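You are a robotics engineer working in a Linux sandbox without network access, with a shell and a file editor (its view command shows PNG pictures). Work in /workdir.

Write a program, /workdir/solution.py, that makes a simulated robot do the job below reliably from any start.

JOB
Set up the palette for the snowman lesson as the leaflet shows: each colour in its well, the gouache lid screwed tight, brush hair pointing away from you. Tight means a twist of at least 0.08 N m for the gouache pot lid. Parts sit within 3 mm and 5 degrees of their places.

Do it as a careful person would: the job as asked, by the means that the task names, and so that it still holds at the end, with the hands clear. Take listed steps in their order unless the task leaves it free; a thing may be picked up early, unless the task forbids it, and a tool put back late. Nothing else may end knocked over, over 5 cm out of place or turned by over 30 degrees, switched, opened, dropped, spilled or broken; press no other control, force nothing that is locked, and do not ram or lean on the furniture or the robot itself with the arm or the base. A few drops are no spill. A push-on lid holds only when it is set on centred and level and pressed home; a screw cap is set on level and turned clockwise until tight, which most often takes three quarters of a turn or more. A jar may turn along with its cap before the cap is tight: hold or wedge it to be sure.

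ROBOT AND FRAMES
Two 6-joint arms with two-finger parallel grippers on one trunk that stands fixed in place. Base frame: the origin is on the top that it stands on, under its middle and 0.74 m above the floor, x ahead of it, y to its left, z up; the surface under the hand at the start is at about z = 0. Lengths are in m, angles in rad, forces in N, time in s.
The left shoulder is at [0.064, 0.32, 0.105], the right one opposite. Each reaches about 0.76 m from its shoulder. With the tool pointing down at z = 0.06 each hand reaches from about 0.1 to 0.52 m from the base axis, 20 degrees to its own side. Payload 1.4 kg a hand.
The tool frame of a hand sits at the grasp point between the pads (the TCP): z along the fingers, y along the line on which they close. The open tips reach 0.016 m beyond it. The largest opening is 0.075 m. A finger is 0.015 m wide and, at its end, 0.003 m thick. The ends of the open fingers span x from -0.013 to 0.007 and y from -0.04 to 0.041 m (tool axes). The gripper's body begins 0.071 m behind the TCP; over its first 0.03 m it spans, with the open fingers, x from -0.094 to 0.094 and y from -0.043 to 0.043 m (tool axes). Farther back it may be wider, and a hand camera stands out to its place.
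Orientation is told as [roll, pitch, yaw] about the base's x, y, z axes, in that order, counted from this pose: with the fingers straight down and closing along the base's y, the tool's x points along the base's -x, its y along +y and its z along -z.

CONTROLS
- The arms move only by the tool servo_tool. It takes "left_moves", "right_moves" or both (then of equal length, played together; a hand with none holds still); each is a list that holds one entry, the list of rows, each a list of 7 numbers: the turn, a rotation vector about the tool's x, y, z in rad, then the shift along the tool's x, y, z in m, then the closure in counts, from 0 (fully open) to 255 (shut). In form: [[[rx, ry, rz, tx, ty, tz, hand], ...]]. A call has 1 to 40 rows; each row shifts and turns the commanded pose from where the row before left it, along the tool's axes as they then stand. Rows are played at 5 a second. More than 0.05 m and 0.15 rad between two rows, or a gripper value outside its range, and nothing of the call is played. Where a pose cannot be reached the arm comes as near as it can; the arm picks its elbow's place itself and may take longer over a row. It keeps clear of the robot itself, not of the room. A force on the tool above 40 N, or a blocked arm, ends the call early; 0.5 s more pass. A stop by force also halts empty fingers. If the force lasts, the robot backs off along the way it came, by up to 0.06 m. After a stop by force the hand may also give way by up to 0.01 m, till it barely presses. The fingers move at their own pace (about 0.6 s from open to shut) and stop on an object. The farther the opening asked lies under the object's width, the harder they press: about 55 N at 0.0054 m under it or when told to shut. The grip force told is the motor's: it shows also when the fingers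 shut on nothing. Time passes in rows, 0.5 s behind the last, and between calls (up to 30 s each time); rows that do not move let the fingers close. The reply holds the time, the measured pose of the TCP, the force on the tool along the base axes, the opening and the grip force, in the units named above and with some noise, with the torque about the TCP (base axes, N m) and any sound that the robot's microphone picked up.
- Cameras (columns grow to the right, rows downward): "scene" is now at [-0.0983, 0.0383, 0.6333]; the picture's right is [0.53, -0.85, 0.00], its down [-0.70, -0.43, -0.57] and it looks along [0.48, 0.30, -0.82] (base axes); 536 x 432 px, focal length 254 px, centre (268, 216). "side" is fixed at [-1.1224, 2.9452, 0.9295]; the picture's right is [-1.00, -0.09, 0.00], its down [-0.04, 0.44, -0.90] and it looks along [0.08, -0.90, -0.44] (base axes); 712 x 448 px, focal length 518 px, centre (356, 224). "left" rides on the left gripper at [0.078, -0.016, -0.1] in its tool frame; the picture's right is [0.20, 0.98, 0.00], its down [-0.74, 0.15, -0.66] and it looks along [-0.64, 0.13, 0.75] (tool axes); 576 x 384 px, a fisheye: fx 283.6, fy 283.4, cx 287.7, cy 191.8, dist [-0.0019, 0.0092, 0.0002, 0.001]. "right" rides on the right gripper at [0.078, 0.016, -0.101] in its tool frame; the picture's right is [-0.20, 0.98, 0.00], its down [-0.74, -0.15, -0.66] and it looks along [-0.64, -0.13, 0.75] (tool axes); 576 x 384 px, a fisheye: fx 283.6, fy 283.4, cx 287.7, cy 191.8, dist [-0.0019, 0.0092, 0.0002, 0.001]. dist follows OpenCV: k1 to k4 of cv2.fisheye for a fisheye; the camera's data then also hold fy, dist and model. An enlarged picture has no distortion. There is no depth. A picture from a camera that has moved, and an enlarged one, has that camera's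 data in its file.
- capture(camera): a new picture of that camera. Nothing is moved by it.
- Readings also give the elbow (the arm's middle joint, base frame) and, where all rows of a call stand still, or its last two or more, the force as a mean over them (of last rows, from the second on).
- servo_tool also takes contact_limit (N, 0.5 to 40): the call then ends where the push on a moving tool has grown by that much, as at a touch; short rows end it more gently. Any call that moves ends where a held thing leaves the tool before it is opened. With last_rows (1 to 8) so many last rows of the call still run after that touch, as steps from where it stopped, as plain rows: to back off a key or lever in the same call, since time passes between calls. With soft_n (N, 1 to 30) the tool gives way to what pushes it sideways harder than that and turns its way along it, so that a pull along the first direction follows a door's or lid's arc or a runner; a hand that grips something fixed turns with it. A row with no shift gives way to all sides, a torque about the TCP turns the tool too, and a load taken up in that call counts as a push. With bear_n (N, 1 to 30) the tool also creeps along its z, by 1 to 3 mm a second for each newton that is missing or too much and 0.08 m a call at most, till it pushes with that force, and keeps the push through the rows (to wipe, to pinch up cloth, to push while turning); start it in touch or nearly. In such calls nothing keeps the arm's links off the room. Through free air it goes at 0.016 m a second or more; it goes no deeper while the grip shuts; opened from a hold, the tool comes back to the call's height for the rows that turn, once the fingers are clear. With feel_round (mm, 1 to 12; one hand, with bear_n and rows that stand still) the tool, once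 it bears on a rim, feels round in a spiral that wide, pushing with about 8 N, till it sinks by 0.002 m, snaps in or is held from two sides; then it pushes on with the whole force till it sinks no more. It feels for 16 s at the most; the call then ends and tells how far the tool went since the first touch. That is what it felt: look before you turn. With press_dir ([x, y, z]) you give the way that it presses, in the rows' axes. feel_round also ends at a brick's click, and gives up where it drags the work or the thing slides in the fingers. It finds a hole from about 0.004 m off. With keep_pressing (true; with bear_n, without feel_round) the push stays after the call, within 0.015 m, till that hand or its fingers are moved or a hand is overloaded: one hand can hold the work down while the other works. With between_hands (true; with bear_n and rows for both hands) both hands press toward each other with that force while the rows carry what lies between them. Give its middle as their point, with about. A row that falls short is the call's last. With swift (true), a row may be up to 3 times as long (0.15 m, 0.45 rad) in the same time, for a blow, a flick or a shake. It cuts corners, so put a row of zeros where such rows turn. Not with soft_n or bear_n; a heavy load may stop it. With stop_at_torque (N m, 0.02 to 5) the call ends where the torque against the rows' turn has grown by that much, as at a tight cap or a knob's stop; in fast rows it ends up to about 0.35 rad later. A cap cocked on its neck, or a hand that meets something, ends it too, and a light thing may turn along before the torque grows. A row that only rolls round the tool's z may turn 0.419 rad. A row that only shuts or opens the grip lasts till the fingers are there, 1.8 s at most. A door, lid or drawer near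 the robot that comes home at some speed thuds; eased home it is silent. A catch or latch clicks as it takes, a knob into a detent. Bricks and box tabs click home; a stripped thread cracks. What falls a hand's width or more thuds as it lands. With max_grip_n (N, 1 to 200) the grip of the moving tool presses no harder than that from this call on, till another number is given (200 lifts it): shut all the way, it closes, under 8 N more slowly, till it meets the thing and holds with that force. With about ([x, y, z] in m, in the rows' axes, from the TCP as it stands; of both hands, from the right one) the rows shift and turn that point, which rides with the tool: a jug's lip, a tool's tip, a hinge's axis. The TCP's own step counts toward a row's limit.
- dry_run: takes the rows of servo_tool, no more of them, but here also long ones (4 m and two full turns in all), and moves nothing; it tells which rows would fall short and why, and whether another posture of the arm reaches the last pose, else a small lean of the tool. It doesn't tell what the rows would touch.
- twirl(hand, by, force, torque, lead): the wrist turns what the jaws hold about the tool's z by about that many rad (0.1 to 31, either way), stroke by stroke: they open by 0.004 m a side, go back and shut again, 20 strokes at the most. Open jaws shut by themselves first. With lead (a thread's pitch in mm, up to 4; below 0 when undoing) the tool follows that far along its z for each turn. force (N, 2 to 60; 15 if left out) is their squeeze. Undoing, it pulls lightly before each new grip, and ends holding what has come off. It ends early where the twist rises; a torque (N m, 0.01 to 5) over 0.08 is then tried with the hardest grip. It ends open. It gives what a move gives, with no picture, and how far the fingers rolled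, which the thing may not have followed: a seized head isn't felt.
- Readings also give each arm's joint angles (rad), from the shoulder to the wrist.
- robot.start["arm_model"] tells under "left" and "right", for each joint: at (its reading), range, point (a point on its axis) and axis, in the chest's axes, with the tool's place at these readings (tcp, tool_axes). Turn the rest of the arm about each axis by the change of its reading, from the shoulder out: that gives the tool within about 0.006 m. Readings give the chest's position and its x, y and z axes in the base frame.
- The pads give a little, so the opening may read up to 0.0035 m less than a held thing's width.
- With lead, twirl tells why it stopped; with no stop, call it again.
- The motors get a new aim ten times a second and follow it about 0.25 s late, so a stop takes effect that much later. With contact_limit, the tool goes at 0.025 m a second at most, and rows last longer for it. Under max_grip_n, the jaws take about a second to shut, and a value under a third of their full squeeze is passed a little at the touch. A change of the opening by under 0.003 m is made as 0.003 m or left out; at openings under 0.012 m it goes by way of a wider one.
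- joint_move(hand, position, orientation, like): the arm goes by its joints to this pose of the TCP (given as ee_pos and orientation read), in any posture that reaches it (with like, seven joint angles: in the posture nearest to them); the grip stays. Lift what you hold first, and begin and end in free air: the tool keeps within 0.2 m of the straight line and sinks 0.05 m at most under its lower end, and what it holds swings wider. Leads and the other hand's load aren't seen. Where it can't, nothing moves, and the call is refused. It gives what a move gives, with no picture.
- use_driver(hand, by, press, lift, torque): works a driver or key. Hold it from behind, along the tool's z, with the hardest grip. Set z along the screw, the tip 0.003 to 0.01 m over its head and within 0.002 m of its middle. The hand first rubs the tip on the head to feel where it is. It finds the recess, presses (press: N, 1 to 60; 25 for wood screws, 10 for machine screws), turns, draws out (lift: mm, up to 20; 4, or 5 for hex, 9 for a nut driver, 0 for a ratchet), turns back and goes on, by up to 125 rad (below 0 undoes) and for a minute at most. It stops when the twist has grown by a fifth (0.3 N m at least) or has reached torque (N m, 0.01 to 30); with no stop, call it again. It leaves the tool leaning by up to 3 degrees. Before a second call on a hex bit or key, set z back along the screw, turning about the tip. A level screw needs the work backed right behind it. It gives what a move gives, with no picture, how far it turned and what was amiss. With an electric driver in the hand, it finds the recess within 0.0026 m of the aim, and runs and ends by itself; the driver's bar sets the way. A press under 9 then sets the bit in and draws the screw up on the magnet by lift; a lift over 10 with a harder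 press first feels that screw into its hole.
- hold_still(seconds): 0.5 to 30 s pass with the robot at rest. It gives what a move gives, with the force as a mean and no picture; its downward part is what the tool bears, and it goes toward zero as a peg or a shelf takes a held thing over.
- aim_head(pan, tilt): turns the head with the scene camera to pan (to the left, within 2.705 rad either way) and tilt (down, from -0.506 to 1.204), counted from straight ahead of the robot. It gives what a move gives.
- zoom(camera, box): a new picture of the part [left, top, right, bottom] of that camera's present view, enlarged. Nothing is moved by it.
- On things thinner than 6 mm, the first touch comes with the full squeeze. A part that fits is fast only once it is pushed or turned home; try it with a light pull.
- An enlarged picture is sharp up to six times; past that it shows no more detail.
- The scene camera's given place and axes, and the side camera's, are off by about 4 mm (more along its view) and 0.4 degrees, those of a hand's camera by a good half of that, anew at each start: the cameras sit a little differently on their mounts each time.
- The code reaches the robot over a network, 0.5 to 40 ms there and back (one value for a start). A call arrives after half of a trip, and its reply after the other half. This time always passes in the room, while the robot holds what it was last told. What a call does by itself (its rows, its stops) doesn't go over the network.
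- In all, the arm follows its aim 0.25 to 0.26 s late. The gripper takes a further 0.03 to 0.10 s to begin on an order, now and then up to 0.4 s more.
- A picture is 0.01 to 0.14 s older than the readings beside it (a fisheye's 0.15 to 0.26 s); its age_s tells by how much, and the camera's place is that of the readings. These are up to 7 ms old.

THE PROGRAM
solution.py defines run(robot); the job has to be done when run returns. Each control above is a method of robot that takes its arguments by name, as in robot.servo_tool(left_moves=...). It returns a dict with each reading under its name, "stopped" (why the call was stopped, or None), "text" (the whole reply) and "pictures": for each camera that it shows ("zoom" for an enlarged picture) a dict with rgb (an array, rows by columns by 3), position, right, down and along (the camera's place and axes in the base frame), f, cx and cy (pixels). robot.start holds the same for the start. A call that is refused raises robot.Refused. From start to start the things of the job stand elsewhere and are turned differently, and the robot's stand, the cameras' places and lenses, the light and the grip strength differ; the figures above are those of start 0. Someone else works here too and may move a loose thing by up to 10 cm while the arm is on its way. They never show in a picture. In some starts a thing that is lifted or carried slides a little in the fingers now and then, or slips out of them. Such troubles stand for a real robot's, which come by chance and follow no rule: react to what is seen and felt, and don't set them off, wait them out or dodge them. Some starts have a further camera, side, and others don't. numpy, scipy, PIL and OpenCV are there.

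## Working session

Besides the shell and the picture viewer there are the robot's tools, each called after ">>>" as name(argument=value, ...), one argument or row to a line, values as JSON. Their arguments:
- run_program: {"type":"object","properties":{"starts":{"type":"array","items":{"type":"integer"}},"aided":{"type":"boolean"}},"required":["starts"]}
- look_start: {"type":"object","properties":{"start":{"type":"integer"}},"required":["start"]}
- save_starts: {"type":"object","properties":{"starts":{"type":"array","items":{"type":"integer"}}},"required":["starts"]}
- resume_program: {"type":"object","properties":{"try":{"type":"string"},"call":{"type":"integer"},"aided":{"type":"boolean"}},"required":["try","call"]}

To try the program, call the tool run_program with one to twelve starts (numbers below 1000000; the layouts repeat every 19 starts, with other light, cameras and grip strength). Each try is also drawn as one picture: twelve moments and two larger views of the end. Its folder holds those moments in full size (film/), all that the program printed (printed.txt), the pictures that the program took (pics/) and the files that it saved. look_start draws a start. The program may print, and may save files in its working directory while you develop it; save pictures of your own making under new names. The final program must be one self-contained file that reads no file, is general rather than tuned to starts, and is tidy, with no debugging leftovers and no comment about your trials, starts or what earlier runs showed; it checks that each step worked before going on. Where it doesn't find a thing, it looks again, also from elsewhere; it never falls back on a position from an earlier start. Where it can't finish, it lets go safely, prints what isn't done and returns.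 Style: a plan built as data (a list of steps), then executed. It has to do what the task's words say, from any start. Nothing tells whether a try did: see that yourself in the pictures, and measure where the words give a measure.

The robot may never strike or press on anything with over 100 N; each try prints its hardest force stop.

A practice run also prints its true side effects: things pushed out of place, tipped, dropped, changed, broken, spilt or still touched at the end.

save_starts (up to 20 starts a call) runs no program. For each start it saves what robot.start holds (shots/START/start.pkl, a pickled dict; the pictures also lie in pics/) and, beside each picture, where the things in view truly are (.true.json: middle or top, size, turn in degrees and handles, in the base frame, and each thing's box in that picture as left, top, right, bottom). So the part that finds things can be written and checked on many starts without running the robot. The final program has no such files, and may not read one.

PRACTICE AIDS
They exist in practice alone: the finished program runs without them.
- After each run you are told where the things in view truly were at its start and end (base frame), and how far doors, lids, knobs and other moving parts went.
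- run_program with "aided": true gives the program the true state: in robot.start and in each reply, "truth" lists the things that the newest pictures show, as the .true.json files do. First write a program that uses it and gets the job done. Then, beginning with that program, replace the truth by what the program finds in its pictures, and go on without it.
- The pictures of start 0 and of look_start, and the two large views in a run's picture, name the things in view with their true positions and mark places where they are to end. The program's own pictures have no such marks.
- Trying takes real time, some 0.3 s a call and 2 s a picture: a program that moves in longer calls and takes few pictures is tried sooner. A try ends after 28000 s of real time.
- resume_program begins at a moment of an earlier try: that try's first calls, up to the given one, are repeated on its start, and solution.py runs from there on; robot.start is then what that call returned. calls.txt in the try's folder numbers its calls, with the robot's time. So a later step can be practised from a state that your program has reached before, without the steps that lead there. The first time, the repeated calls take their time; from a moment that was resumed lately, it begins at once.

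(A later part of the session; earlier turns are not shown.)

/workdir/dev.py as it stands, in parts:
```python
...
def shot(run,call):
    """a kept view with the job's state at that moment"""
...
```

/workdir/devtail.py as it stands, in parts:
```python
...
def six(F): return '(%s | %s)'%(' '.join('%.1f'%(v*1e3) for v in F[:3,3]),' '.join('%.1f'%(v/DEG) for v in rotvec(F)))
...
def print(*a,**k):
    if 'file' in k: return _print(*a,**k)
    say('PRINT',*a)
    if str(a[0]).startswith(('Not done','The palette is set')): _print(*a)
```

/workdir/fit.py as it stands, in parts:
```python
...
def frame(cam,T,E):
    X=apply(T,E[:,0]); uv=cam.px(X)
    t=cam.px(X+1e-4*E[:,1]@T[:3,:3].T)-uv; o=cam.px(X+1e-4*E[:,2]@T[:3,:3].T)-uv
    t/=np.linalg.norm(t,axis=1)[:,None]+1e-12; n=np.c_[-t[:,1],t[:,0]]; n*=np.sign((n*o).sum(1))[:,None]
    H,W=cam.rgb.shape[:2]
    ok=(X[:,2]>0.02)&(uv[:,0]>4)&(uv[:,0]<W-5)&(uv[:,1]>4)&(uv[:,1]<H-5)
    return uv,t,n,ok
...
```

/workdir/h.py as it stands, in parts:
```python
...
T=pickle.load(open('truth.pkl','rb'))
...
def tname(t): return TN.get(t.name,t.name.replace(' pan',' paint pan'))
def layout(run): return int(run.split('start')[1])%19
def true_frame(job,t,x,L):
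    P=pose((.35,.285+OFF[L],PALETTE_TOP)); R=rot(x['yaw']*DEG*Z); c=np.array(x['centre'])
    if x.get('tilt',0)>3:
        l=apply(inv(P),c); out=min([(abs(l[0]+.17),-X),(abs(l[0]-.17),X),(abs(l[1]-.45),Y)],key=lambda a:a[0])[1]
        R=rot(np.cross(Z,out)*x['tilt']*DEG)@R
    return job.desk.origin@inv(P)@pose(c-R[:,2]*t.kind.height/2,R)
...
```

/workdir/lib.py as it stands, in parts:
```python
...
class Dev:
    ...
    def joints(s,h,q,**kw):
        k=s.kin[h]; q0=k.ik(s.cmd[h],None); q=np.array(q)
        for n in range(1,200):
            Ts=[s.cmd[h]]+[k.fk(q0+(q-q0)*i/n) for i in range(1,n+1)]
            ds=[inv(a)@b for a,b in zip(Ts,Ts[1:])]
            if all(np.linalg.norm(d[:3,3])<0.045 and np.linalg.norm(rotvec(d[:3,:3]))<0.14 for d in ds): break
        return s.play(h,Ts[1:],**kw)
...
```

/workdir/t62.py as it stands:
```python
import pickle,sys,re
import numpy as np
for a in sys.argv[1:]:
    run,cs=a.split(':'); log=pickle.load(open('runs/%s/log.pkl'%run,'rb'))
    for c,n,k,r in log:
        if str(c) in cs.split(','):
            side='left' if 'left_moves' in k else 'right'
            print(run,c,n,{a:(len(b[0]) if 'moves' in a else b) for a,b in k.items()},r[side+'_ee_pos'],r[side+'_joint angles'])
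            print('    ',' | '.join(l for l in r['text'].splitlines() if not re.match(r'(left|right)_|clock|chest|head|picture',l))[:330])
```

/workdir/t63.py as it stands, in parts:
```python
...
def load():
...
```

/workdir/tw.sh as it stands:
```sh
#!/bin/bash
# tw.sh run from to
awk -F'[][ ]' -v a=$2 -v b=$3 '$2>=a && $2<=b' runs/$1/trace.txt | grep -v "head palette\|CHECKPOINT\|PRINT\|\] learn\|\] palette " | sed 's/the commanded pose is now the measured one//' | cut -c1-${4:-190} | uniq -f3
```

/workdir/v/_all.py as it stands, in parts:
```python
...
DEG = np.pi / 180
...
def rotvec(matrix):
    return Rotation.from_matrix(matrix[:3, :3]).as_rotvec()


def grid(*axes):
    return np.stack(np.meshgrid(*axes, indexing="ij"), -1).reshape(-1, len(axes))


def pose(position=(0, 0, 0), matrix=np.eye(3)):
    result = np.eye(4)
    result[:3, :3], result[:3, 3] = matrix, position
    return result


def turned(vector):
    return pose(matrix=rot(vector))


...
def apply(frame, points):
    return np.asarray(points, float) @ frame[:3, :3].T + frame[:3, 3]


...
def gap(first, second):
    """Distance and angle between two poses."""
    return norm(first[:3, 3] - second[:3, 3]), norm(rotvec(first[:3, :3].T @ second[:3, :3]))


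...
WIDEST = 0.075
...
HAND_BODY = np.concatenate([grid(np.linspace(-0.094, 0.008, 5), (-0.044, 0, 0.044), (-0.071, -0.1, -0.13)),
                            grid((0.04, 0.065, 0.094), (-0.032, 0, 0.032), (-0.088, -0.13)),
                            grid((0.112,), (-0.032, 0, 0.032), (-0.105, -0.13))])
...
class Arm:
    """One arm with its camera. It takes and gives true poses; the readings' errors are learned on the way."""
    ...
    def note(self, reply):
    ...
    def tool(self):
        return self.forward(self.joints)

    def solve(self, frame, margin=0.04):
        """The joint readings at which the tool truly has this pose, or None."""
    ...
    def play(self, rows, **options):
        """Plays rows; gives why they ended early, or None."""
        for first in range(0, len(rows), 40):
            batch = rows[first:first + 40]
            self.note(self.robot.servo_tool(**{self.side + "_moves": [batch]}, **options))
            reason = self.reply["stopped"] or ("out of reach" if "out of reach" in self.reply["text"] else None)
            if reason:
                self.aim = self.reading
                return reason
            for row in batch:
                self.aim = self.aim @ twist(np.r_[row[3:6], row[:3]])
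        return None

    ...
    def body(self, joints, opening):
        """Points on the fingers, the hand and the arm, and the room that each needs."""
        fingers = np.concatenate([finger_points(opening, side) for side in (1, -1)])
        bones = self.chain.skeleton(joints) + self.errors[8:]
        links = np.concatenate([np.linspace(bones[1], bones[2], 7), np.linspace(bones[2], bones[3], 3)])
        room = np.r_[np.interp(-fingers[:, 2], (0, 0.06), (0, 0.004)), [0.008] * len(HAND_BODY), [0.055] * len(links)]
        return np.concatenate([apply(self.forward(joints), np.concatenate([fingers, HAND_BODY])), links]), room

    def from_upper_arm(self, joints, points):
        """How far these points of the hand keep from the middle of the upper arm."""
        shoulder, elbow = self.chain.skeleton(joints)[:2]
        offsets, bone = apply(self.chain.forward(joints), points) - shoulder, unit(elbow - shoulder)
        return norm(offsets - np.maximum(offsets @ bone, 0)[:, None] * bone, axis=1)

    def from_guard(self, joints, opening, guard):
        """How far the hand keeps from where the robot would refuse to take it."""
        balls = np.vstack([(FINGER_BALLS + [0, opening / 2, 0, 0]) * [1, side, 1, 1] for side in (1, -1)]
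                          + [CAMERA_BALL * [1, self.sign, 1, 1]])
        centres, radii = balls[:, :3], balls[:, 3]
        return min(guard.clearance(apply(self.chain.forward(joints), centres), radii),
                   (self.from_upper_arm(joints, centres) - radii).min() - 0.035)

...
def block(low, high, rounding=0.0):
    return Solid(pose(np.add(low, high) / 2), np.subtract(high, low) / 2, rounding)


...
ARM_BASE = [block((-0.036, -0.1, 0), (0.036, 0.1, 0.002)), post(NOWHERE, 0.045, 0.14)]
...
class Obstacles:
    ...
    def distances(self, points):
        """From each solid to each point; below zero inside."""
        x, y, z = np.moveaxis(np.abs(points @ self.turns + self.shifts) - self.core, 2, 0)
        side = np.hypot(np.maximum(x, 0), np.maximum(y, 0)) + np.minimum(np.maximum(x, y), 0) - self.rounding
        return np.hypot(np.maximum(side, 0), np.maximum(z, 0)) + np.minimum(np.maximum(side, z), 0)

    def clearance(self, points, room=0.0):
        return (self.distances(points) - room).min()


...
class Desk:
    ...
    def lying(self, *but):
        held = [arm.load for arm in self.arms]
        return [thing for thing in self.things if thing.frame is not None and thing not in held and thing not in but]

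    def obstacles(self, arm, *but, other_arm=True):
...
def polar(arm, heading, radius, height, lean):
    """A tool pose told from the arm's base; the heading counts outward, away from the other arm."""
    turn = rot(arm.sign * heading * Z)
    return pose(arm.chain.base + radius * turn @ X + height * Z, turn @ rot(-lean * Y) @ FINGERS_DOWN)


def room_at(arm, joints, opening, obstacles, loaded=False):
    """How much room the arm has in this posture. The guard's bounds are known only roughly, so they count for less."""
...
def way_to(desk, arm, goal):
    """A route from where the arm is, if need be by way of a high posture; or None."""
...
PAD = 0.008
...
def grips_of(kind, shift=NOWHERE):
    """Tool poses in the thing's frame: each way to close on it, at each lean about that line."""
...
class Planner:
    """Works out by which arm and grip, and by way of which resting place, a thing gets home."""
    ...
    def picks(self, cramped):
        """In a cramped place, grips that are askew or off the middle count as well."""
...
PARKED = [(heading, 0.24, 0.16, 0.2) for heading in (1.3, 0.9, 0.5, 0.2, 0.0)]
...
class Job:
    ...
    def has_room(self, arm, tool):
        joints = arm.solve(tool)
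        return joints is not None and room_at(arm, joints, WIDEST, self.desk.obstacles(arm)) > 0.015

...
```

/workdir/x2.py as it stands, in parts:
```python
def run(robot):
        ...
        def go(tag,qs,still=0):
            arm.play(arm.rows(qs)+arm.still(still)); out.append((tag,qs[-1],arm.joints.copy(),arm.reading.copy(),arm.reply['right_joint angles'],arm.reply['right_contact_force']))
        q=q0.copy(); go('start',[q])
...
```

```bash
cd /workdir && cat h.py; cat > t79.py <<'E'
from h import *
v,job=shot('023_start69',271)
arm=job.arms[1]; desk=job.desk; obs=desk.obstacles(arm)
print(arm.joints.round(2),six(arm.tool))
def detail(q):
    P,room=arm.body(q,WIDEST); D=obs.distances(P)-room; i,j=np.unravel_index(D.argmin(),D.shape)
    return 'room %.1f solid %d pt %d/%d %s guard %.1f upper %.1f'%(D.min()*1e3,i,j,len(P),(P[j]*1e3).round(),arm.from_guard(q,WIDEST,obs.guard)*1e3,(arm.from_upper_arm(q+arm.errors[:6],HAND_BODY).min()-.042)*1e3)
print(detail(arm.joints))
log=load('023_start69')
for c,n,k,r in log:
    if c in(270,272,273) and n=='servo_tool':
        print(c,list(k),r['right_joint angles'],r['left_joint angles'],r['text'][-200:].replace('\n',' | ') if 0 else '')
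for p in PARKED:
    g=arm.solve(polar(arm,*p)); print(p,job.has_room(arm,polar(arm,*p)),way_to(desk,arm,g) is not None)
g=arm.solve(polar(arm,*PARKED[0]))
for s in np.linspace(0,.3,10): print('%.2f'%s,detail(arm.joints+s*(g-arm.joints)))
E
export OMP_NUM_THREADS=1; python t79.py
```

```text
"""harness for head surveys"""
from dev import *
import pickle,time,sys,re,os
T=pickle.load(open('truth.pkl','rb'))
OFF={0:0,1:0,4:0,6:0,7:-.1,9:-.1,15:-.35,2:-.4,3:-.4,8:-.4,11:-.4,14:-.4,17:-.4,5:-.5,10:-.5,12:-.5,16:-.5,18:-.5,13:-.6}
TN={'round brush':'crimson sable brush','wash brush':'teal wash brush','gouache pot':'square gouache pot','dipper':'steel dipper'}
def tname(t): return TN.get(t.name,t.name.replace(' pan',' paint pan'))
def layout(run): return int(run.split('start')[1])%19
def true_frame(job,t,x,L):
    P=pose((.35,.285+OFF[L],PALETTE_TOP)); R=rot(x['yaw']*DEG*Z); c=np.array(x['centre'])
    if x.get('tilt',0)>3:
        l=apply(inv(P),c); out=min([(abs(l[0]+.17),-X),(abs(l[0]-.17),X),(abs(l[1]-.45),Y)],key=lambda a:a[0])[1]
        R=rot(np.cross(Z,out)*x['tilt']*DEG)@R
    return job.desk.origin@inv(P)@pose(c-R[:,2]*t.kind.height/2,R)
def start_truth(job,L):
    out={}
    for t in job.desk.things:
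        x=T[L].get(tname(t))
        if t.kind is ROUND_BRUSH: x=dict(centre=(.35,-.135+OFF[L],.029),yaw=0)
        if x: out[t.name]=true_frame(job,t,x,L)
    return out
def calls(run,tag='head'): return [int(os.path.basename(f)[:4]) for f in sorted(glob.glob('runs/%s/views/*_%s.pkl'%(run,tag)))]
def surveys(run,n=3):
    """first n postures: lists of tiles"""
    cs=calls(run); groups=[[cs[0]]]
    for a,b in zip(cs,cs[1:]):
        if b==a+1: groups[-1].append(b)
        elif b-a<5 and len(groups)<n: groups.append([b])
        else: break
    return [g[1:] for g in groups if len(g)>5]
RUNS=['018_start%d'%s for s in(0,1,2,4,5,13)]+['013_start3','013_start12']
[1.45 0.53 1.33 1.35 1.55 1.09] (34.1 107.2 75.8 | -37.9 173.7 3.1)
room 4.2 solid 13 pt 212/239 [-15.  46. 202.] guard 28.8 upper 185.7
270 ['right_moves'] [1.454, 0.532, 0.0, 1.33, 1.346, 1.55, 1.091] [-1.312, -0.155, 0.0, 1.801, 1.223, 1.576, -0.059] 
272 ['right_moves'] [1.454, 0.518, 0.0, 1.258, 1.429, 1.552, 1.089] [-1.314, -0.155, 0.0, 1.801, 1.223, 1.576, -0.059] 
273 ['left_moves'] [1.454, 0.518, 0.0, 1.255, 1.429, 1.552, 1.089] [-2.307, 0.372, 0.0, 1.215, 0.923, 1.576, -0.059] 
(1.3, 0.24, 0.16, 0.2) True False
(0.9, 0.24, 0.16, 0.2) True False
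(0.5, 0.24, 0.16, 0.2) True True
(0.2, 0.24, 0.16, 0.2) True False
(0.0, 0.24, 0.16, 0.2) True True
0.00 room 4.2 solid 13 pt 212/239 [-15.  46. 202.] guard 28.8 upper 185.7
0.03 room -11.0 solid 13 pt 218/239 [-11.  31. 205.] guard 25.8 upper 181.3
0.07 room -22.6 solid 13 pt 224/239 [  1.  20. 208.] guard 34.6 upper 176.6
0.10 room -2.3 solid 13 pt 224/239 [ 30.  13. 211.] guard 51.3 upper 171.5
0.13 room 19.9 solid 49 pt 87/239 [169.  24.  77.] guard 72.2 upper 166.4
0.17 room 26.1 solid 49 pt 86/239 [195.   9.  81.] guard 94.8 upper 161.3
0.20 room 49.1 solid 49 pt 6/239 [214.  63.  88.] guard 118.0 upper 156.2
0.23 room 51.9 solid 9 pt 81/239 [257. -36.  89.] guard 141.2 upper 151.1
0.27 room 47.9 solid 9 pt 81/239 [278. -61.  93.] guard 164.0 upper 146.0
0.30 room 49.7 solid 9 pt 87/239 [281. -86.  95.] guard 171.0 upper 140.9
```

```bash
cd /workdir && cat > t80.py <<'E'
from h import *
out=[]
for run in sorted(glob.glob('runs/02[03]_*')):
    log=pickle.load(open(run+'/log.pkl','rb')); name=run[5:]
    cs=sorted(int(os.path.basename(f)[:4]) for f in glob.glob(run+'/views/*.pkl'))
    v,job=shot(name,cs[-1])
    for c,n,k,r in log:
        if n!='servo_tool': continue
        arm=job.arms['right_moves' in k]; arm.note(r)
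        if len(arm.sightings)<3: continue
        txt=r['text']; touch="on the robot's body" in txt or 'blocked' in txt or (name,c)==('023_start63',40)
        P,room=arm.body(arm.joints,arm.opening); P=P[:-10]
        for b in job.arms:
            Q=P-b.chain.base-arm.errors[8:]
            d=Obstacles([block((-0.036,-0.1,0),(0.036,0.1,0.06))]).distances(Q)[0]; j=d.argmin()
            if d[j]<0.02 or touch and b is arm: out.append((d[j],name,c,arm.side[0],b.side[0],touch,Q[j],j,arm.opening,Q))
out.sort(key=lambda x:x[0]); last=set()
for d,name,c,s,b,touch,q,j,w,Q in out:
    key=(name,c//12,touch)
    if key in last: continue
    last.add(key); print('%5.1f'%(d*1e3),name,c,s,b,'TOUCH' if touch else '     ',(q*1e3).round(),j,'w %.0f'%(w*1e3))
pickle.dump(out,open('v/near2.pkl','wb'))
E
export OMP_NUM_THREADS=1; python t80.py | head -60; python t62.py 023_start63:39,40,41,45,46,125
```

```text
 -5.1 023_start63 125 l l TOUCH [29. 89. 55.] 4 w 45
 -2.6 023_start63 90 l l       [31. 97. 52.] 53 w 42
 -1.7 023_start63 124 l l       [32. 86. 58.] 6 w 45
 -0.0 023_start63 42 l l       [-11. 100.  60.] 82 w 75
  0.7 023_start61 174 l l       [37. 95. 57.] 134 w 35
  1.0 020_start14 443 l l       [ -37. -101.   46.] 118 w 60
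  1.2 020_start14 411 l l       [ -5. -93.  61.] 7 w 75
  1.5 020_start14 391 l l       [ -36. -101.   35.] 87 w 41
  1.8 023_start63 46 l l TOUCH [ 22. 101.  61.] 129 w 50
  3.2 023_start66 150 l l       [ 37. 103.  53.] 53 w 41
  3.9 023_start70 891 l r       [-24. 103.  62.] 120 w 63
  3.9 020_start14 363 l l       [   2. -103.   62.] 7 w 63
  4.0 020_start14 444 l l       [ -35. -104.   23.] 87 w 39
  4.9 023_start63 132 l l       [41. 83. 20.] 86 w 35
  5.5 023_start61 167 l l       [41. 77. 57.] 86 w 54
  6.1 020_start11 96 l l       [  -3. -105.   63.] 228 w 75
  6.4 020_start1 79 l l       [-42. 102.  53.] 54 w 34
  6.5 020_start14 409 l l TOUCH [  24. -104.   65.] 5 w 75
  8.0 020_start15 166 r l       [  42. -105.   61.] 49 w 51
  8.3 020_start0 278 l l       [  8. 108.  63.] 7 w 75
  9.1 020_start3 402 l l       [ 43. -93.  66.] 137 w 60
  9.3 020_start14 437 l l TOUCH [ -15. -108.   64.] 89 w 42
 10.7 020_start14 359 l l       [   7. -103.   70.] 7 w 75
 10.9 020_start8 239 l l       [  10. -111.   61.] 81 w 75
 11.0 023_start70 759 r r       [47. 96. 59.] 227 w 10
 13.2 023_start70 163 r r       [ 44. 110.  61.] 7 w 75
 13.5 020_start0 289 l l       [ 45. 110.  59.] 135 w 35
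 14.0 020_start7 150 l l       [50. 63. 63.] 143 w 50
 15.1 020_start8 243 l l       [ -27. -115.   63.] 137 w 51
 15.3 023_start59 259 l l       [  45. -102.   72.] 224 w 39
 15.5 023_start63 119 l l       [50. 70. 66.] 86 w 75
 15.6 023_start70 400 l r       [ 42. 108.  72.] 87 w 75
 16.5 023_start70 816 l r       [ 41. 111.  71.] 87 w 75
 16.6 023_start63 52 l l       [ 20. 117.  20.] 87 w 50
 16.9 023_start70 501 l r       [ 42. 112.  71.] 87 w 75
 17.3 020_start15 305 r l       [ -15. -103.   77.] 219 w 56
 17.7 023_start70 865 l r       [  6. 118.  54.] 87 w 48
 18.0 023_start70 790 l r       [ 43. 110.  73.] 87 w 75
 18.2 023_start70 570 l r       [ 44. 111.  72.] 87 w 75
 18.2 023_start70 859 l r       [ 44. 110.  73.] 87 w 75
 18.3 020_start11 82 l l       [  42. -117.   52.] 211 w 51
 18.3 023_start70 305 l r       [ 45. 111.  72.] 87 w 75
 18.4 023_start70 283 l r       [  7. 118.  51.] 87 w 45
 18.5 023_start70 374 l r       [ 44. 111.  72.] 87 w 75
 18.6 023_start70 548 l r       [  6. 119.  51.] 87 w 48
 18.6 023_start70 794 l r       [  8. 119.  51.] 87 w 48
 18.7 023_start70 505 l r       [  6. 119.  49.] 87 w 45
 18.8 023_start70 352 l r       [  4. 119.  47.] 87 w 45
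 18.8 023_start70 451 l r       [  7. 119.  52.] 87 w 46
 19.1 023_start70 479 l r       [  5. 119.  51.] 87 w 46
023_start63 39 servo_tool {'left_moves': 4} [0.032, 0.4653, 0.0577] [-1.92, -0.417, 0.0, 2.412, 1.038, 1.616, 1.033]
     left joints allow a turn about the tool's z of: [3.491, -0.873]
023_start63 40 servo_tool {'left_moves': 8, 'contact_limit': 8} [0.0285, 0.472, 0.035] [-1.927, -0.386, 0.0, 2.485, 0.909, 1.614, 1.035]
     left joints allow a turn about the tool's z of: [1.047, -1.047]
023_start63 41 servo_tool {'left_moves': 7} [0.0333, 0.4631, 0.1023] [-1.916, -0.438, 0.0, 2.244, 1.234, 1.616, 1.038]
     left joints allow a turn about the tool's z of: [3.491, -0.873]
023_start63 45 servo_tool {'left_moves': 4} [0.0392, 0.4603, 0.063] [-1.363, -0.583, 0.0, 2.499, 1.108, 1.628, -1.557]
     left joints allow a turn about the tool's z of: [0.175, -1.396]
023_start63 46 servo_tool {'left_moves': 8, 'contact_limit': 8} [0.0404, 0.4665, 0.0499] [-1.365, -0.583, 0.0, 2.555, 1.018, 1.627, -1.56]
     left hand out of reach, approached as far as the arm can: row 6 (row 6: the arm would meet the robot's body; short by 0.004 m and 0.0 rad) | left joints allow a turn about the tool's z of: [0.349, -1.222] | stopped in row 6 (left hand): the force on the tool changed by as much as was asked (hand on the robot's body); the command
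023_start63 125 servo_tool {'left_moves': 11, 'contact_limit': 8} [0.0955, 0.4327, 0.0665] [-1.344, -0.365, 0.0, 2.346, 1.21, 1.756, 0.956]
     left joints allow a turn about the tool's z of: [3.142, -1.047] | stopped in row 4 (left hand): the force on the tool changed by as much as was asked (hand on the robot's body); the commanded pose now lies on the row's line, as far along as the tool got
```

```bash
cd /workdir && cat > t81.py <<'E'
from h import *
out=pickle.load(open('v/near2.pkl','rb'))
for d,name,c,s,b,touch,q,j,w,Q in out:
    if touch: print('%5.1f'%(d*1e3),name,c,s,b,(q*1e3).round(),j)
res=[]
for hx,hy,hz,r in grid((.02,.028,.036,.044),(.09,.1,.11),(.04,.05,.06,.067,.075),(0,.02)):
    O=Obstacles([block((-hx,-hy,0),(hx,hy,hz),r)])
    ds=np.array([O.clearance(x[-1]) for x in out])*1e3; t=np.array([x[5] and x[0]<.02 for x in out])
    res.append((np.maximum(ds[t]-2,0).sum()+np.maximum(-ds[~t]-1,0).sum(),hx,hy,hz,r,ds[t].round(1),np.sort(ds[~t])[:6].round(1)))
res.sort(key=lambda x:x[0])
for x in res[:10]: print(*x)
E
export OMP_NUM_THREADS=1; python t81.py; python t62.py 020_start14:408,409,410,436,437
```

```text
 -5.1 023_start63 125 l l [29. 89. 55.] 4
  1.8 023_start63 46 l l [ 22. 101.  61.] 129
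  2.9 023_start63 40 l l [ -8. 102.  62.] 63
  6.5 020_start14 409 l l [  24. -104.   65.] 5
  9.3 020_start14 437 l l [ -15. -108.   64.] 89
3.9945160907628656 0.028 0.11 0.06 0.0 [-4.6 -1.5 -3.5  2.6  0.1] [-2.7 -1.9 -1.6 -1.1 -0.9 -0.8]
6.098918519145909 0.036 0.11 0.06 0.02 [-5.1 -1.5 -3.5  2.6  0.1] [-3.1 -2.7 -1.9 -1.7 -1.1 -0.9]
6.42565393843307 0.028 0.11 0.06 0.02 [-4.6  0.2 -3.5  5.1  0.7] [-2.7 -1.9 -1.6 -1.1 -0.8 -0.7]
6.6374208269610735 0.02 0.11 0.06 0.0 [ 0.7 -1.5 -3.5  5.9  0.1] [-2.7 -1.9 -1.1 -0.9 -0.8 -0.7]
9.582215711144352 0.02 0.11 0.06 0.02 [ 2.1  1.5 -2.2  8.   3.7] [-2.5 -1.3 -0.7 -0.   0.3  0.8]
13.34497565175881 0.028 0.1 0.06 0.0 [-4.6  1.8  2.9  6.5  9.3] [-1.6 -0.   0.8  1.2  1.2  1.3]
14.228365231689033 0.02 0.1 0.06 0.0 [0.7 2.6 2.9 7.4 9.3] [-0.   0.8  1.2  2.   2.4  2.4]
14.761625786467066 0.036 0.1 0.06 0.02 [-4.6  2.4  2.9  7.5  9.3] [-1.7 -0.   0.8  1.2  1.3  1.7]
15.047186075446863 0.036 0.1 0.06 0.0 [-5.1  1.8  2.9  6.5  9.3] [-2.6 -1.7 -0.4 -0.   0.3  0.7]
18.037092312404667 0.036 0.11 0.06 0.0 [-5.1 -1.5 -3.5  0.5  0.1] [-4.7 -4.5 -4.1 -3.9 -2.7 -2.3]
020_start14 408 servo_tool {'right_moves': 13} [0.1248, -0.5351, 0.1607] [-1.279, -0.126, 0.0, 1.785, 1.269, 1.607, 0.01]
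     right joints allow a turn about the tool's z of: [2.094, -2.094]
020_start14 409 servo_tool {'left_moves': 32} [0.077, 0.152, 0.0761] [0.99, -0.03, 0.0, 2.215, 1.307, 1.29, 0.524]
     left joints allow a turn about the tool's z of: [2.793, -1.396] | stops so far: 1 | stopped in row 32 (left hand): the arm was blocked (arm near the robot's body); the commanded pose is now the measured one
020_start14 410 servo_tool {'left_moves': 4} [0.0877, 0.1471, 0.0978] [0.96, -0.021, 0.0, 2.115, 1.401, 1.299, 0.497]
     left joints allow a turn about the tool's z of: [2.793, -1.571] | stops so far: 1
020_start14 436 servo_tool {'left_moves': 4} [0.0412, 0.1575, 0.0738] [1.826, -0.525, 0.0, 2.395, 1.297, 1.421, -1.785]
     left hand out of reach, approached as far as the arm can: row 2 (row 2: the arm would meet the robot's body; short by 0.011 m and 0.0 rad) | left joints allow a turn about the tool's z of: [0.175, -4.189] | stops so far: 1
020_start14 437 servo_tool {'left_moves': 11, 'contact_limit': 8} [0.0408, 0.1558, 0.073] [1.831, -0.532, 0.0, 2.403, 1.283, 1.426, -1.782]
     left joints allow a turn about the tool's z of: [0.175, -4.189] | stops so far: 1 | stopped in row 3 (left hand): the force on the tool changed by as much as was asked (hand on the robot's body); the commanded pose now lies on the row's line, as far along as the tool got
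```

```bash
cd /workdir && ./tw.sh 023_start70 278 385 | grep -v "   miss" | cut -c1-170 | head -50; ./tw.sh 023_start70 875 900 | grep -v "   miss"| cut -c1-170 | head -20; cat t68.py
```

```text
[280 502s 865] examine rose pan moved [-1.7 -1.1  2.9] 1.6 deg tilt 1.0 z 3.4 score 0.88 ERR [-2.3 -0.5  3.4]
[283 507s 870] TROUBLE in grasp : the fingers met something on the way to the rose pan
[284 509s 879] plan rose pan left cost 5.5 slant 46/50 open 56 home False skew 43 to (239.7 -11.2 9.0 | 0.0 0.0 150.0)
[286 521s 892] examine rose pan moved [ 0.5 -2.4 -1.8] 1.9 deg tilt 0.8 z 1.6 score 0.86 ERR [-1.8 -3.   1.6]
[286 521s 900] plan rose pan None
[286 521s 900] TROUBLE in advance : no hand gets at the rose pan
[301 544s 971] surveyed; missing [] doubtful [] tilted []
[302 544s 1005] plan rose pan left cost 6.1 slant 41/40 open 41 home False skew 0 to (149.7 -11.5 0.0 | 0.0 0.0 30.0)
[306 596s 1026] examine rose pan moved [-1.6 -1.   2.6] 1.7 deg tilt 0.7 z 3.2 score 0.88 ERR [-2.3 -0.4  3.2]
[309 601s 1031] TROUBLE in grasp : the fingers met something on the way to the rose pan
[324 616s 1095] surveyed; missing [] doubtful [] tilted []
[325 616s 1121] plan rose pan left cost 5.5 slant 46/50 open 56 home False skew 43 to (239.7 -11.2 9.0 | 0.0 0.0 150.0)
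[329 668s 1142] examine rose pan moved [ 1.5 -2.2 -1.3] 1.7 deg tilt 1.0 z 1.9 score 0.84 ERR [-0.8 -2.6  1.9]
[329 668s 1149] plan rose pan None
[329 668s 1150] TROUBLE in advance : no hand gets at the rose pan
[344 691s 1211] surveyed; missing [] doubtful [] tilted []
[345 691s 1243] plan rose pan left cost 8.1 slant 41/40 open 41 home False skew 0 to (149.7 -11.5 0.0 | 0.0 0.0 30.0)
[349 743s 1264] examine rose pan moved [-2.2 -0.4  2.1] 1.8 deg tilt 0.6 z 2.7 score 0.87 ERR [-2.9  0.2  2.7]
[352 748s 1268] TROUBLE in grasp : the fingers met something on the way to the rose pan
[353 750s 1278] plan rose pan left cost 5.5 slant 46/50 open 56 home False skew 43 to (239.7 -11.2 9.0 | 0.0 0.0 150.0)
[355 763s 1290] examine rose pan moved [ 0.9 -3.2 -1.3] 1.5 deg tilt 0.9 z 1.4 score 0.88 ERR [-2.  -3.   1.4]
[355 763s 1298] plan rose pan None
[355 763s 1298] TROUBLE in advance : no hand gets at the rose pan
[370 786s 1360] surveyed; missing [] doubtful [] tilted []
[371 786s 1389] plan rose pan left cost 10.1 slant 41/40 open 41 home False skew 0 to (149.7 -11.5 0.0 | 0.0 0.0 30.0)
[375 838s 1406] examine rose pan moved [-1.9 -1.2  2.5] 2.0 deg tilt 0.7 z 3.1 score 0.87 ERR [-2.6 -0.6  3.1]
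[378 844s 1410] TROUBLE in grasp : the fingers met something on the way to the rose pan
[379 846s 1419] plan rose pan left cost 5.5 slant 46/50 open 56 home False skew 43 to (239.7 -11.2 9.0 | 0.0 0.0 150.0)
[381 858s 1431] examine rose pan moved [ 0.4 -2.3 -1.7] 1.4 deg tilt 0.8 z 1.4 score 0.87 ERR [-2.2 -2.9  1.4]
[381 858s 1439] plan rose pan None
[381 858s 1439] TROUBLE in advance : no hand gets at the rose pan
[883 2148s 3413] surveyed; missing [] doubtful [] tilted []
[884 2148s 3425] plan rose pan left cost 3.3 slant 27/10 open 57 home False skew 24 to (149.7 -11.5 0.0 | 0.0 0.0 0.0)
[888 2174s 3446] examine rose pan moved [ 0.8 -1.9  1.4] 2.4 deg tilt 0.5 z 4.1 score 0.94 ERR [-0.5 -0.9  4.1]
[893 2184s 3459] picked rose pan w 36.8 16.3
[894 2184s 3461] TROUBLE in inspect_load : the rose pan is not to be seen in the fingers
[897 2186s 3468] UNLOAD rose pan
from h import *
for run,c,j in(('020_start3',396,[-0.103,-0.579,2.391,1.33,1.487,1.094]),('020_start3',402,[1.065,-0.333,2.494,1.168,1.78,-0.766]),('020_start7',243,[-0.806,-0.452,2.393,1.262,1.422,0.719]),('020_start7',245,[-0.405,-0.562,2.377,1.351,1.299,-1.466]),('020_start15',25,[0.291,-0.457,2.351,1.396,1.894,1.525]),('020_start0',282,[-1.653,-0.29,2.302,1.237,1.538,0.628]),('020_start14',363,[1.658,-0.194,2.255,1.253,1.681,0.75]),('020_start14',409,[0.99,-0.03,2.215,1.307,1.29,0.524]),('020_start14',415,[1.473,-0.476,2.379,1.199,1.595,1.007]),('020_start14',437,[1.831,-0.532,2.403,1.283,1.426,-1.782])):
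    cs=[x for x in calls(run,'*') if x<c]; v,job=shot(run,cs[-1]); arm=job.arms[0]; j=np.array(j); log={x[0]:x for x in pickle.load(open('runs/%s/log.pkl'%run,'rb'))}; op=log[c][3]['left_width']
    O=job.desk.obstacles(arm); P,r=arm.body(j,op); D=O.distances(P)-r; s,k=np.unravel_index(D.argmin(),D.shape); d=arm.from_upper_arm(j+arm.errors[:6],HAND_BODY)
    fing=np.concatenate([finger_points(op,s) for s in(1,-1)])
    print(run,c,'op %.0f guard %.0f'%(op*1e3,arm.from_guard(j,op,job.desk.guard)*1e3),'obst %.0f'%(D.min()*1e3),s,(apply(inv(arm.forward(j)),P[k])*1e3).round(),'upper %.0f'%(d.min()*1e3-42),HAND_BODY[d.argmin()],'fingers-upper %.0f'%(arm.from_upper_arm(j+arm.errors[:6],fing).min()*1e3),(arm.errors[:6]/DEG).round(1),log[c][3]['left_contact_force'])
```

```bash
cd /workdir && cat t14.py; cat > t82.py <<'E'
from h import *
import _all
run,call,name=sys.argv[1],int(sys.argv[2]),sys.argv[3]
v,job=shot(run,call); t=job.things[name]; t.missed=[]; desk=job.desk
t.frame=true_frame(job,t,T[layout(run)][tname(t)],layout(run))
print(six(t.frame),[ (o.name,(o.middle*1e3).round()) for o in desk.lying(t) if norm(o.middle-t.middle)<.13])
def detail(arm,q,op,obs):
    P,room=arm.body(q,op); D=obs.distances(P)-room; i,j=np.unravel_index(D.argmin(),D.shape)
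    return 'room %.1f solid %d pt %d guard %.1f'%(D.min()*1e3,i,j,arm.from_guard(q,op,obs.guard)*1e3)
def show(tag):
    t0=time.time(); p=Planner(desk,t); picks=p.picks(True); print(tag,len(picks),'%.1fs'%(time.time()-t0))
    for (arm,i),a in sorted(picks.items(),key=lambda x:x[1].cost)[:6]:
        q=arm.solve(a.tool); print('  ',arm.side,i,'cost %.1f'%a.cost,'op %.0f'%(a.opening*1e3),'skew %.0f'%(gap(a.tool,a.frame@p.grips[i])[1]/DEG),'z',a.tool[:3,2].round(2),'x',a.tool[:3,0].round(2),q.round(2),detail(arm,q,a.opening,p.obstacles[arm]))
show('now')
ARM_BASE[0]=block((-0.032,-0.106,0),(0.032,0.106,0.06)); show('box')
body=Arm.body
def b2(s,j,o):
    P,r=body(s,j,o); r[-10:]=0.04; return P,r
Arm.body=b2; show('box+links40')
E
export OMP_NUM_THREADS=1; python t82.py 023_start70 280 "rose pan"
```

```text
from dev import *
import pickle,time,sys
T=pickle.load(open('truth.pkl','rb'))
OFF={0:0,1:0,4:0,6:0,7:-.1,9:-.1,15:-.35,2:-.4,3:-.4,8:-.4,11:-.4,14:-.4,17:-.4,5:-.5,10:-.5,12:-.5,16:-.5,18:-.5,13:-.6}
class Fake:
    def __init__(s,start): s.start=start
NAMES=['leaf green','lemon','orange','ochre','turquoise','cobalt','violet','grey','sienna','red','rose','black']
def world(L):
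    st=pickle.load(open('shots/%d/start.pkl'%L,'rb')); arms=[Arm(Fake(st),s) for s in('left','right')]
    P=pose((.35,.285+OFF[L],PALETTE_TOP)); th=[]
    def put(t,key,flip=0):
        x=[v for n,v in T[L].items() if key in n]
        if not x: return
        x=x[0]; R=rot(x['yaw']*DEG*Z); c=np.array(x['centre'])
        if x['tilt']>3:
            l=apply(inv(P),c); out=min([(abs(l[0]+.17),-X),(abs(l[0]-.17),X),(abs(l[1]-.45),Y)],key=lambda a:a[0])[1]
            R=rot(np.cross(Z,out)*x['tilt']*DEG)@R
        t.frame=pose(c-R[:,2]*t.kind.height/2,R)
    for n,w in zip(NAMES,PAN_WELLS): t=Thing(n,PAN,(0,0,0),(*w,-.009)); put(t,n+' '); th.append(t)
    t=Thing('dish',DISH,(0,0,0),(*DISH_WELL,-.009),-np.pi/2); t.frame=pose((.3,.015+OFF[L],.009),rot(0*Z)); put(t,'dish'); th.append(t)
    t=Thing('pot',POT,(0,0,0),(*POT_WELL,-.009)); put(t,'pot'); th.append(t)
    t=Thing('dipper',DIPPER,(0,0,0),(*DIPPER_WELL,-.009)); put(t,'dipper'); th.append(t)
    t=Thing('teal',WASH_BRUSH,(0,0,0),(0,.171,.0155)); t.frame=pose((.35,-.075+OFF[L],.025)); th.append(t)
    t=Thing('redb',ROUND_BRUSH,(0,0,0),(0,.13,.014)); t.frame=pose((.35,-.13+OFF[L],.023)); th.append(t)
    return Desk(P,th,arms)
if __name__=='__main__':
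  for L in map(int,sys.argv[1:]) if sys.argv[1:] else range(19):
    d=world(L); out=[]; t0=time.time()
    for t in d.things:
        if t.frame is None: out.append(t.name[:4]+':?'); continue
        o=''
        for k in range(3):
            p=Planner(d,t); tr=p.next_transfer(True)
            if tr is None: o+='NONE'; break
            sl=lambda a:np.arccos(-a.tool[2,2])/DEG
            o+='%s%.0f/%.0f'%(tr.arm.side[0],sl(tr.pick),sl(tr.put))+('*' if gap(tr.pick.tool,tr.pick.frame@tr.grip)[1]>.01 else '')+('!%.1f'%tr.pick.cost if tr.pick.cost>1.5 else '')
            if tr.home: break
            t.frame=settled(d,t.kind,tr.put.frame); o+='~>' if tilt_of(tr.put.frame)>.1 else '>'
        out.append(t.name[:4]+':'+o)
        t.frame=d.palette@t.home
    print(L,OFF[L],' '.join(out),'%.0fs'%(time.time()-t0))
(52.2 -170.8 0.0 | 0.0 0.0 -62.8) [('lid', array([ 53., -70.,  11.]))]
now 0 7.1s
box 0 7.0s
box+links40 1 7.2s
   left 21 cost 2.9 op 63 skew 34 z [-0.18 -0.52 -0.83] x [ 0.01  0.85 -0.53] [ 1.54  0.47  1.67  0.43  1.37 -0.01] room 2.1 solid 13 pt 233 guard 2.6
```

```bash
cd /workdir && cat > t83.py <<'E'
from h import *
run,call,name=sys.argv[1],int(sys.argv[2]),sys.argv[3]
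v,job=shot(run,call); t=job.things[name]; t.missed=[]; desk=job.desk
t.frame=true_frame(job,t,T[layout(run)][tname(t)],layout(run))
ARM_BASE[0]=block((-0.032,-0.106,0),(0.032,0.106,0.06))
body=Arm.body
def b2(s,j,o):
    P,r=body(s,j,o); r[-10:]=0.04; return P,r
Arm.body=b2
def detail(arm,q,op,obs):
    P,room=arm.body(q,op); D=obs.distances(P)-room; i,j=np.unravel_index(D.argmin(),D.shape)
    return 'room %.1f solid %d pt %d guard %.1f upper %.0f'%(D.min()*1e3,i,j,arm.from_guard(q,op,obs.guard)*1e3,(arm.from_upper_arm(q+arm.errors[:6],HAND_BODY).min()-.042)*1e3)
G=grips_of(t.kind)
for arm in job.arms:
    obs=desk.obstacles(arm,t,other_arm=False); res=[]
    for i,g in enumerate(G):
        for sk in [np.eye(4)]+[turned(s) for s in DEG*grid((-24,-12,0,12,24),(0,),(-36,-24,-12,0,12,24,36)) if s.any()]:
            tool=t.frame@g@pose(PAD*Z)@sk@pose(-PAD*Z)
            if tool[2,2]>-.5: continue
            across=apply(inv(tool)@t.frame,t.skin)[:,1]; tool=tool@pose((across.min()+across.max())/2*Y); op=np.ptp(across)+.007
            q=arm.solve(tool)
            if q is None: continue
            res.append((room_at(arm,q,op,obs),i,(rotvec(sk)/DEG).round(),op,tool,q))
    res.sort(key=lambda x:-x[0]); print(arm.side,len(res))
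    for r,i,sk,op,tool,q in res[:8]: print('  %.1f'%(r*1e3),i,sk,'op %.0f'%(op*1e3),'z',tool[:3,2].round(2),'x',tool[:3,0].round(2),q.round(2),detail(arm,q,op,obs))
E
export OMP_NUM_THREADS=1; python t83.py 023_start70 280 "rose pan"; ls shots/13/pics runs/023_start70 | head -30
```

```text
left 554
  2.1 21 [24.  0. 24.] op 54 z [-0.18 -0.52 -0.83] x [ 0.01  0.85 -0.53] [ 1.54  0.47  1.67  0.43  1.37 -0.01] room 2.1 solid 13 pt 233 guard 3.0 upper 217
  0.8 130 [-24.   0. -36.] op 54 z [-0.26 -0.56 -0.78] x [ 0.22  0.75 -0.62] [ 1.53  0.43  1.76  0.31  1.27 -0.25] room 0.8 solid 16 pt 41 guard -2.0 upper 226
  0.0 131 [-24.   0. -36.] op 56 z [-0.38 -0.62 -0.69] x [ 0.12  0.7  -0.7 ] [ 1.46  0.41  1.89  0.11  1.1  -0.19] room 0.0 solid 0 pt 7 guard 0.1 upper 235
  -0.9 130 [-24.   0.  12.] op 49 z [-0.37 -0.64 -0.67] x [ 0.78  0.18 -0.6 ] [ 1.55  0.3   2.07 -0.01  1.17 -1.  ] room -0.9 solid 16 pt 1 guard 2.8 upper 270
  -1.0 51 [24.  0. 12.] op 47 z [-0.26 -0.58 -0.77] x [-0.87 -0.22  0.45] [1.4  0.38 2.08 0.06 1.2  1.91] room -1.0 solid 16 pt 87 guard -1.6 upper 265
  -1.2 130 [-24.   0. -24.] op 53 z [-0.28 -0.59 -0.76] x [ 0.39  0.65 -0.65] [ 1.54  0.39  1.84  0.23  1.26 -0.43] room -1.2 solid 16 pt 1 guard -3.3 upper 239
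  -1.7 52 [24.  0. 12.] op 47 z [-0.13 -0.52 -0.84] x [-0.92 -0.25  0.29] [1.46 0.36 1.99 0.23 1.37 1.87] room -1.7 solid 16 pt 87 guard -3.4 upper 263
  -1.8 20 [24.  0. 24.] op 55 z [-0.24 -0.39 -0.89] x [-0.03  0.92 -0.39] [ 1.51  0.61  1.43  0.69  1.29 -0.01] room -1.8 solid 16 pt 48 guard 1.1 upper 195
right 1089
  -0.1 88 [-24.   0.  12.] op 53 z [-0.23 -0.43 -0.87] x [ 0.23 -0.9   0.38] [ 1.41  0.18  2.22  1.29  1.37 -0.44] room 2.6 solid 0 pt 81 guard -4.3 upper 3
  -0.8 87 [-24.   0.  36.] op 54 z [-0.18 -0.48 -0.86] x [-0.21 -0.83  0.51] [1.39 0.24 2.19 1.31 1.45 0.01] room 0.5 solid 16 pt 87 guard -5.9 upper 5
  -1.1 89 [-24.   0.  12.] op 52 z [-0.31 -0.29 -0.91] x [ 0.26 -0.94  0.21] [ 1.35  0.05  2.3   1.23  1.3  -0.54] room 1.0 solid 0 pt 81 guard -6.8 upper 2
  -1.3 88 [-24.   0.   0.] op 49 z [-0.22 -0.46 -0.86] x [ 0.43 -0.84  0.34] [ 1.46  0.2   2.2   1.31  1.37 -0.61] room 1.1 solid 0 pt 81 guard -7.2 upper 22
  -1.5 86 [-24.   0.  36.] op 54 z [-0.11 -0.61 -0.78] x [-0.26 -0.74  0.62] [1.44 0.37 2.11 1.39 1.51 0.11] room -1.5 solid 12 pt 167 guard -3.9 upper 9
  -1.6 50 [ 24.   0. -36.] op 54 z [-0.26 -0.56 -0.78] x [-0.22 -0.75  0.62] [ 1.34  0.36  2.13  1.38  1.41 -0.02] room -1.6 solid 16 pt 87 guard -6.1 upper 10
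  -1.7 51 [ 24.   0. -36.] op 54 z [-0.14 -0.5  -0.86] x [-0.31 -0.8   0.51] [1.41 0.24 2.19 1.32 1.49 0.12] room -0.9 solid 16 pt 87 guard -8.2 upper 2
  -1.9 87 [-24.   0.   0.] op 51 z [-0.15 -0.59 -0.79] x [ 0.4  -0.77  0.5 ] [ 1.51  0.35  2.12  1.39  1.43 -0.52] room -1.9 solid 13 pt 168 guard -3.7 upper 20
runs/023_start70:
calls.txt
film
film.png
log.pkl
pics
printed.txt
solution.py
start.pkl
states
trace.txt
views

shots/13/pics:
000_left.json
000_left.png
000_left.true.json
000_right.json
000_right.png
000_right.true.json
000_scene.json
000_scene.png
000_scene.true.json
000_side.json
000_side.png
000_side.true.json
```

```bash
cd /workdir && sed -i 's/^G=grips_of/for n in sys.argv[4:]: job.things[n].frame=None\nG=grips_of/' t83.py && sed -i 's/^def detail/for n in sys.argv[4:]: job.things[n].frame=None\ndef detail/' t82.py && export OMP_NUM_THREADS=1; python t83.py 023_start70 280 "rose pan" lid | head -12;  python t82.py 023_start70 280 "rose pan" lid
```

```text
left 554
  2.1 21 [24.  0. 24.] op 54 z [-0.18 -0.52 -0.83] x [ 0.01  0.85 -0.53] [ 1.54  0.47  1.67  0.43  1.37 -0.01] room 2.1 solid 13 pt 233 guard 3.0 upper 217
  0.8 130 [-24.   0. -36.] op 54 z [-0.26 -0.56 -0.78] x [ 0.22  0.75 -0.62] [ 1.53  0.43  1.76  0.31  1.27 -0.25] room 0.8 solid 16 pt 41 guard -2.0 upper 226
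  0.0 131 [-24.   0. -36.] op 56 z [-0.38 -0.62 -0.69] x [ 0.12  0.7  -0.7 ] [ 1.46  0.41  1.89  0.11  1.1  -0.19] room 0.0 solid 0 pt 7 guard 0.1 upper 235
  -0.9 130 [-24.   0.  12.] op 49 z [-0.37 -0.64 -0.67] x [ 0.78  0.18 -0.6 ] [ 1.55  0.3   2.07 -0.01  1.17 -1.  ] room -0.9 solid 16 pt 1 guard 2.8 upper 270
  -1.0 51 [24.  0. 12.] op 47 z [-0.26 -0.58 -0.77] x [-0.87 -0.22  0.45] [1.4  0.38 2.08 0.06 1.2  1.91] room -1.0 solid 16 pt 87 guard -1.6 upper 265
  -1.2 130 [-24.   0. -24.] op 53 z [-0.28 -0.59 -0.76] x [ 0.39  0.65 -0.65] [ 1.54  0.39  1.84  0.23  1.26 -0.43] room -1.2 solid 16 pt 1 guard -3.3 upper 239
  -1.7 52 [24.  0. 12.] op 47 z [-0.13 -0.52 -0.84] x [-0.92 -0.25  0.29] [1.46 0.36 1.99 0.23 1.37 1.87] room -1.7 solid 16 pt 87 guard -3.4 upper 263
  -1.8 20 [24.  0. 24.] op 55 z [-0.24 -0.39 -0.89] x [-0.03  0.92 -0.39] [ 1.51  0.61  1.43  0.69  1.29 -0.01] room -1.8 solid 16 pt 48 guard 1.1 upper 195
right 1089
  -0.1 88 [-24.   0.  12.] op 53 z [-0.23 -0.43 -0.87] x [ 0.23 -0.9   0.38] [ 1.41  0.18  2.22  1.29  1.37 -0.44] room 2.6 solid 0 pt 81 guard -4.3 upper 3
  -0.8 87 [-24.   0.  36.] op 54 z [-0.18 -0.48 -0.86] x [-0.21 -0.83  0.51] [1.39 0.24 2.19 1.31 1.45 0.01] room 0.5 solid 16 pt 87 guard -5.9 upper 5
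(52.2 -170.8 0.0 | 0.0 0.0 -62.8) [('lid', array([ 53., -70.,  11.]))]
now 0 7.5s
box 0 7.5s
box+links40 1 7.5s
   left 21 cost 2.9 op 63 skew 34 z [-0.18 -0.52 -0.83] x [ 0.01  0.85 -0.53] [ 1.54  0.47  1.67  0.43  1.37 -0.01] room 2.1 solid 13 pt 233 guard 2.6
```

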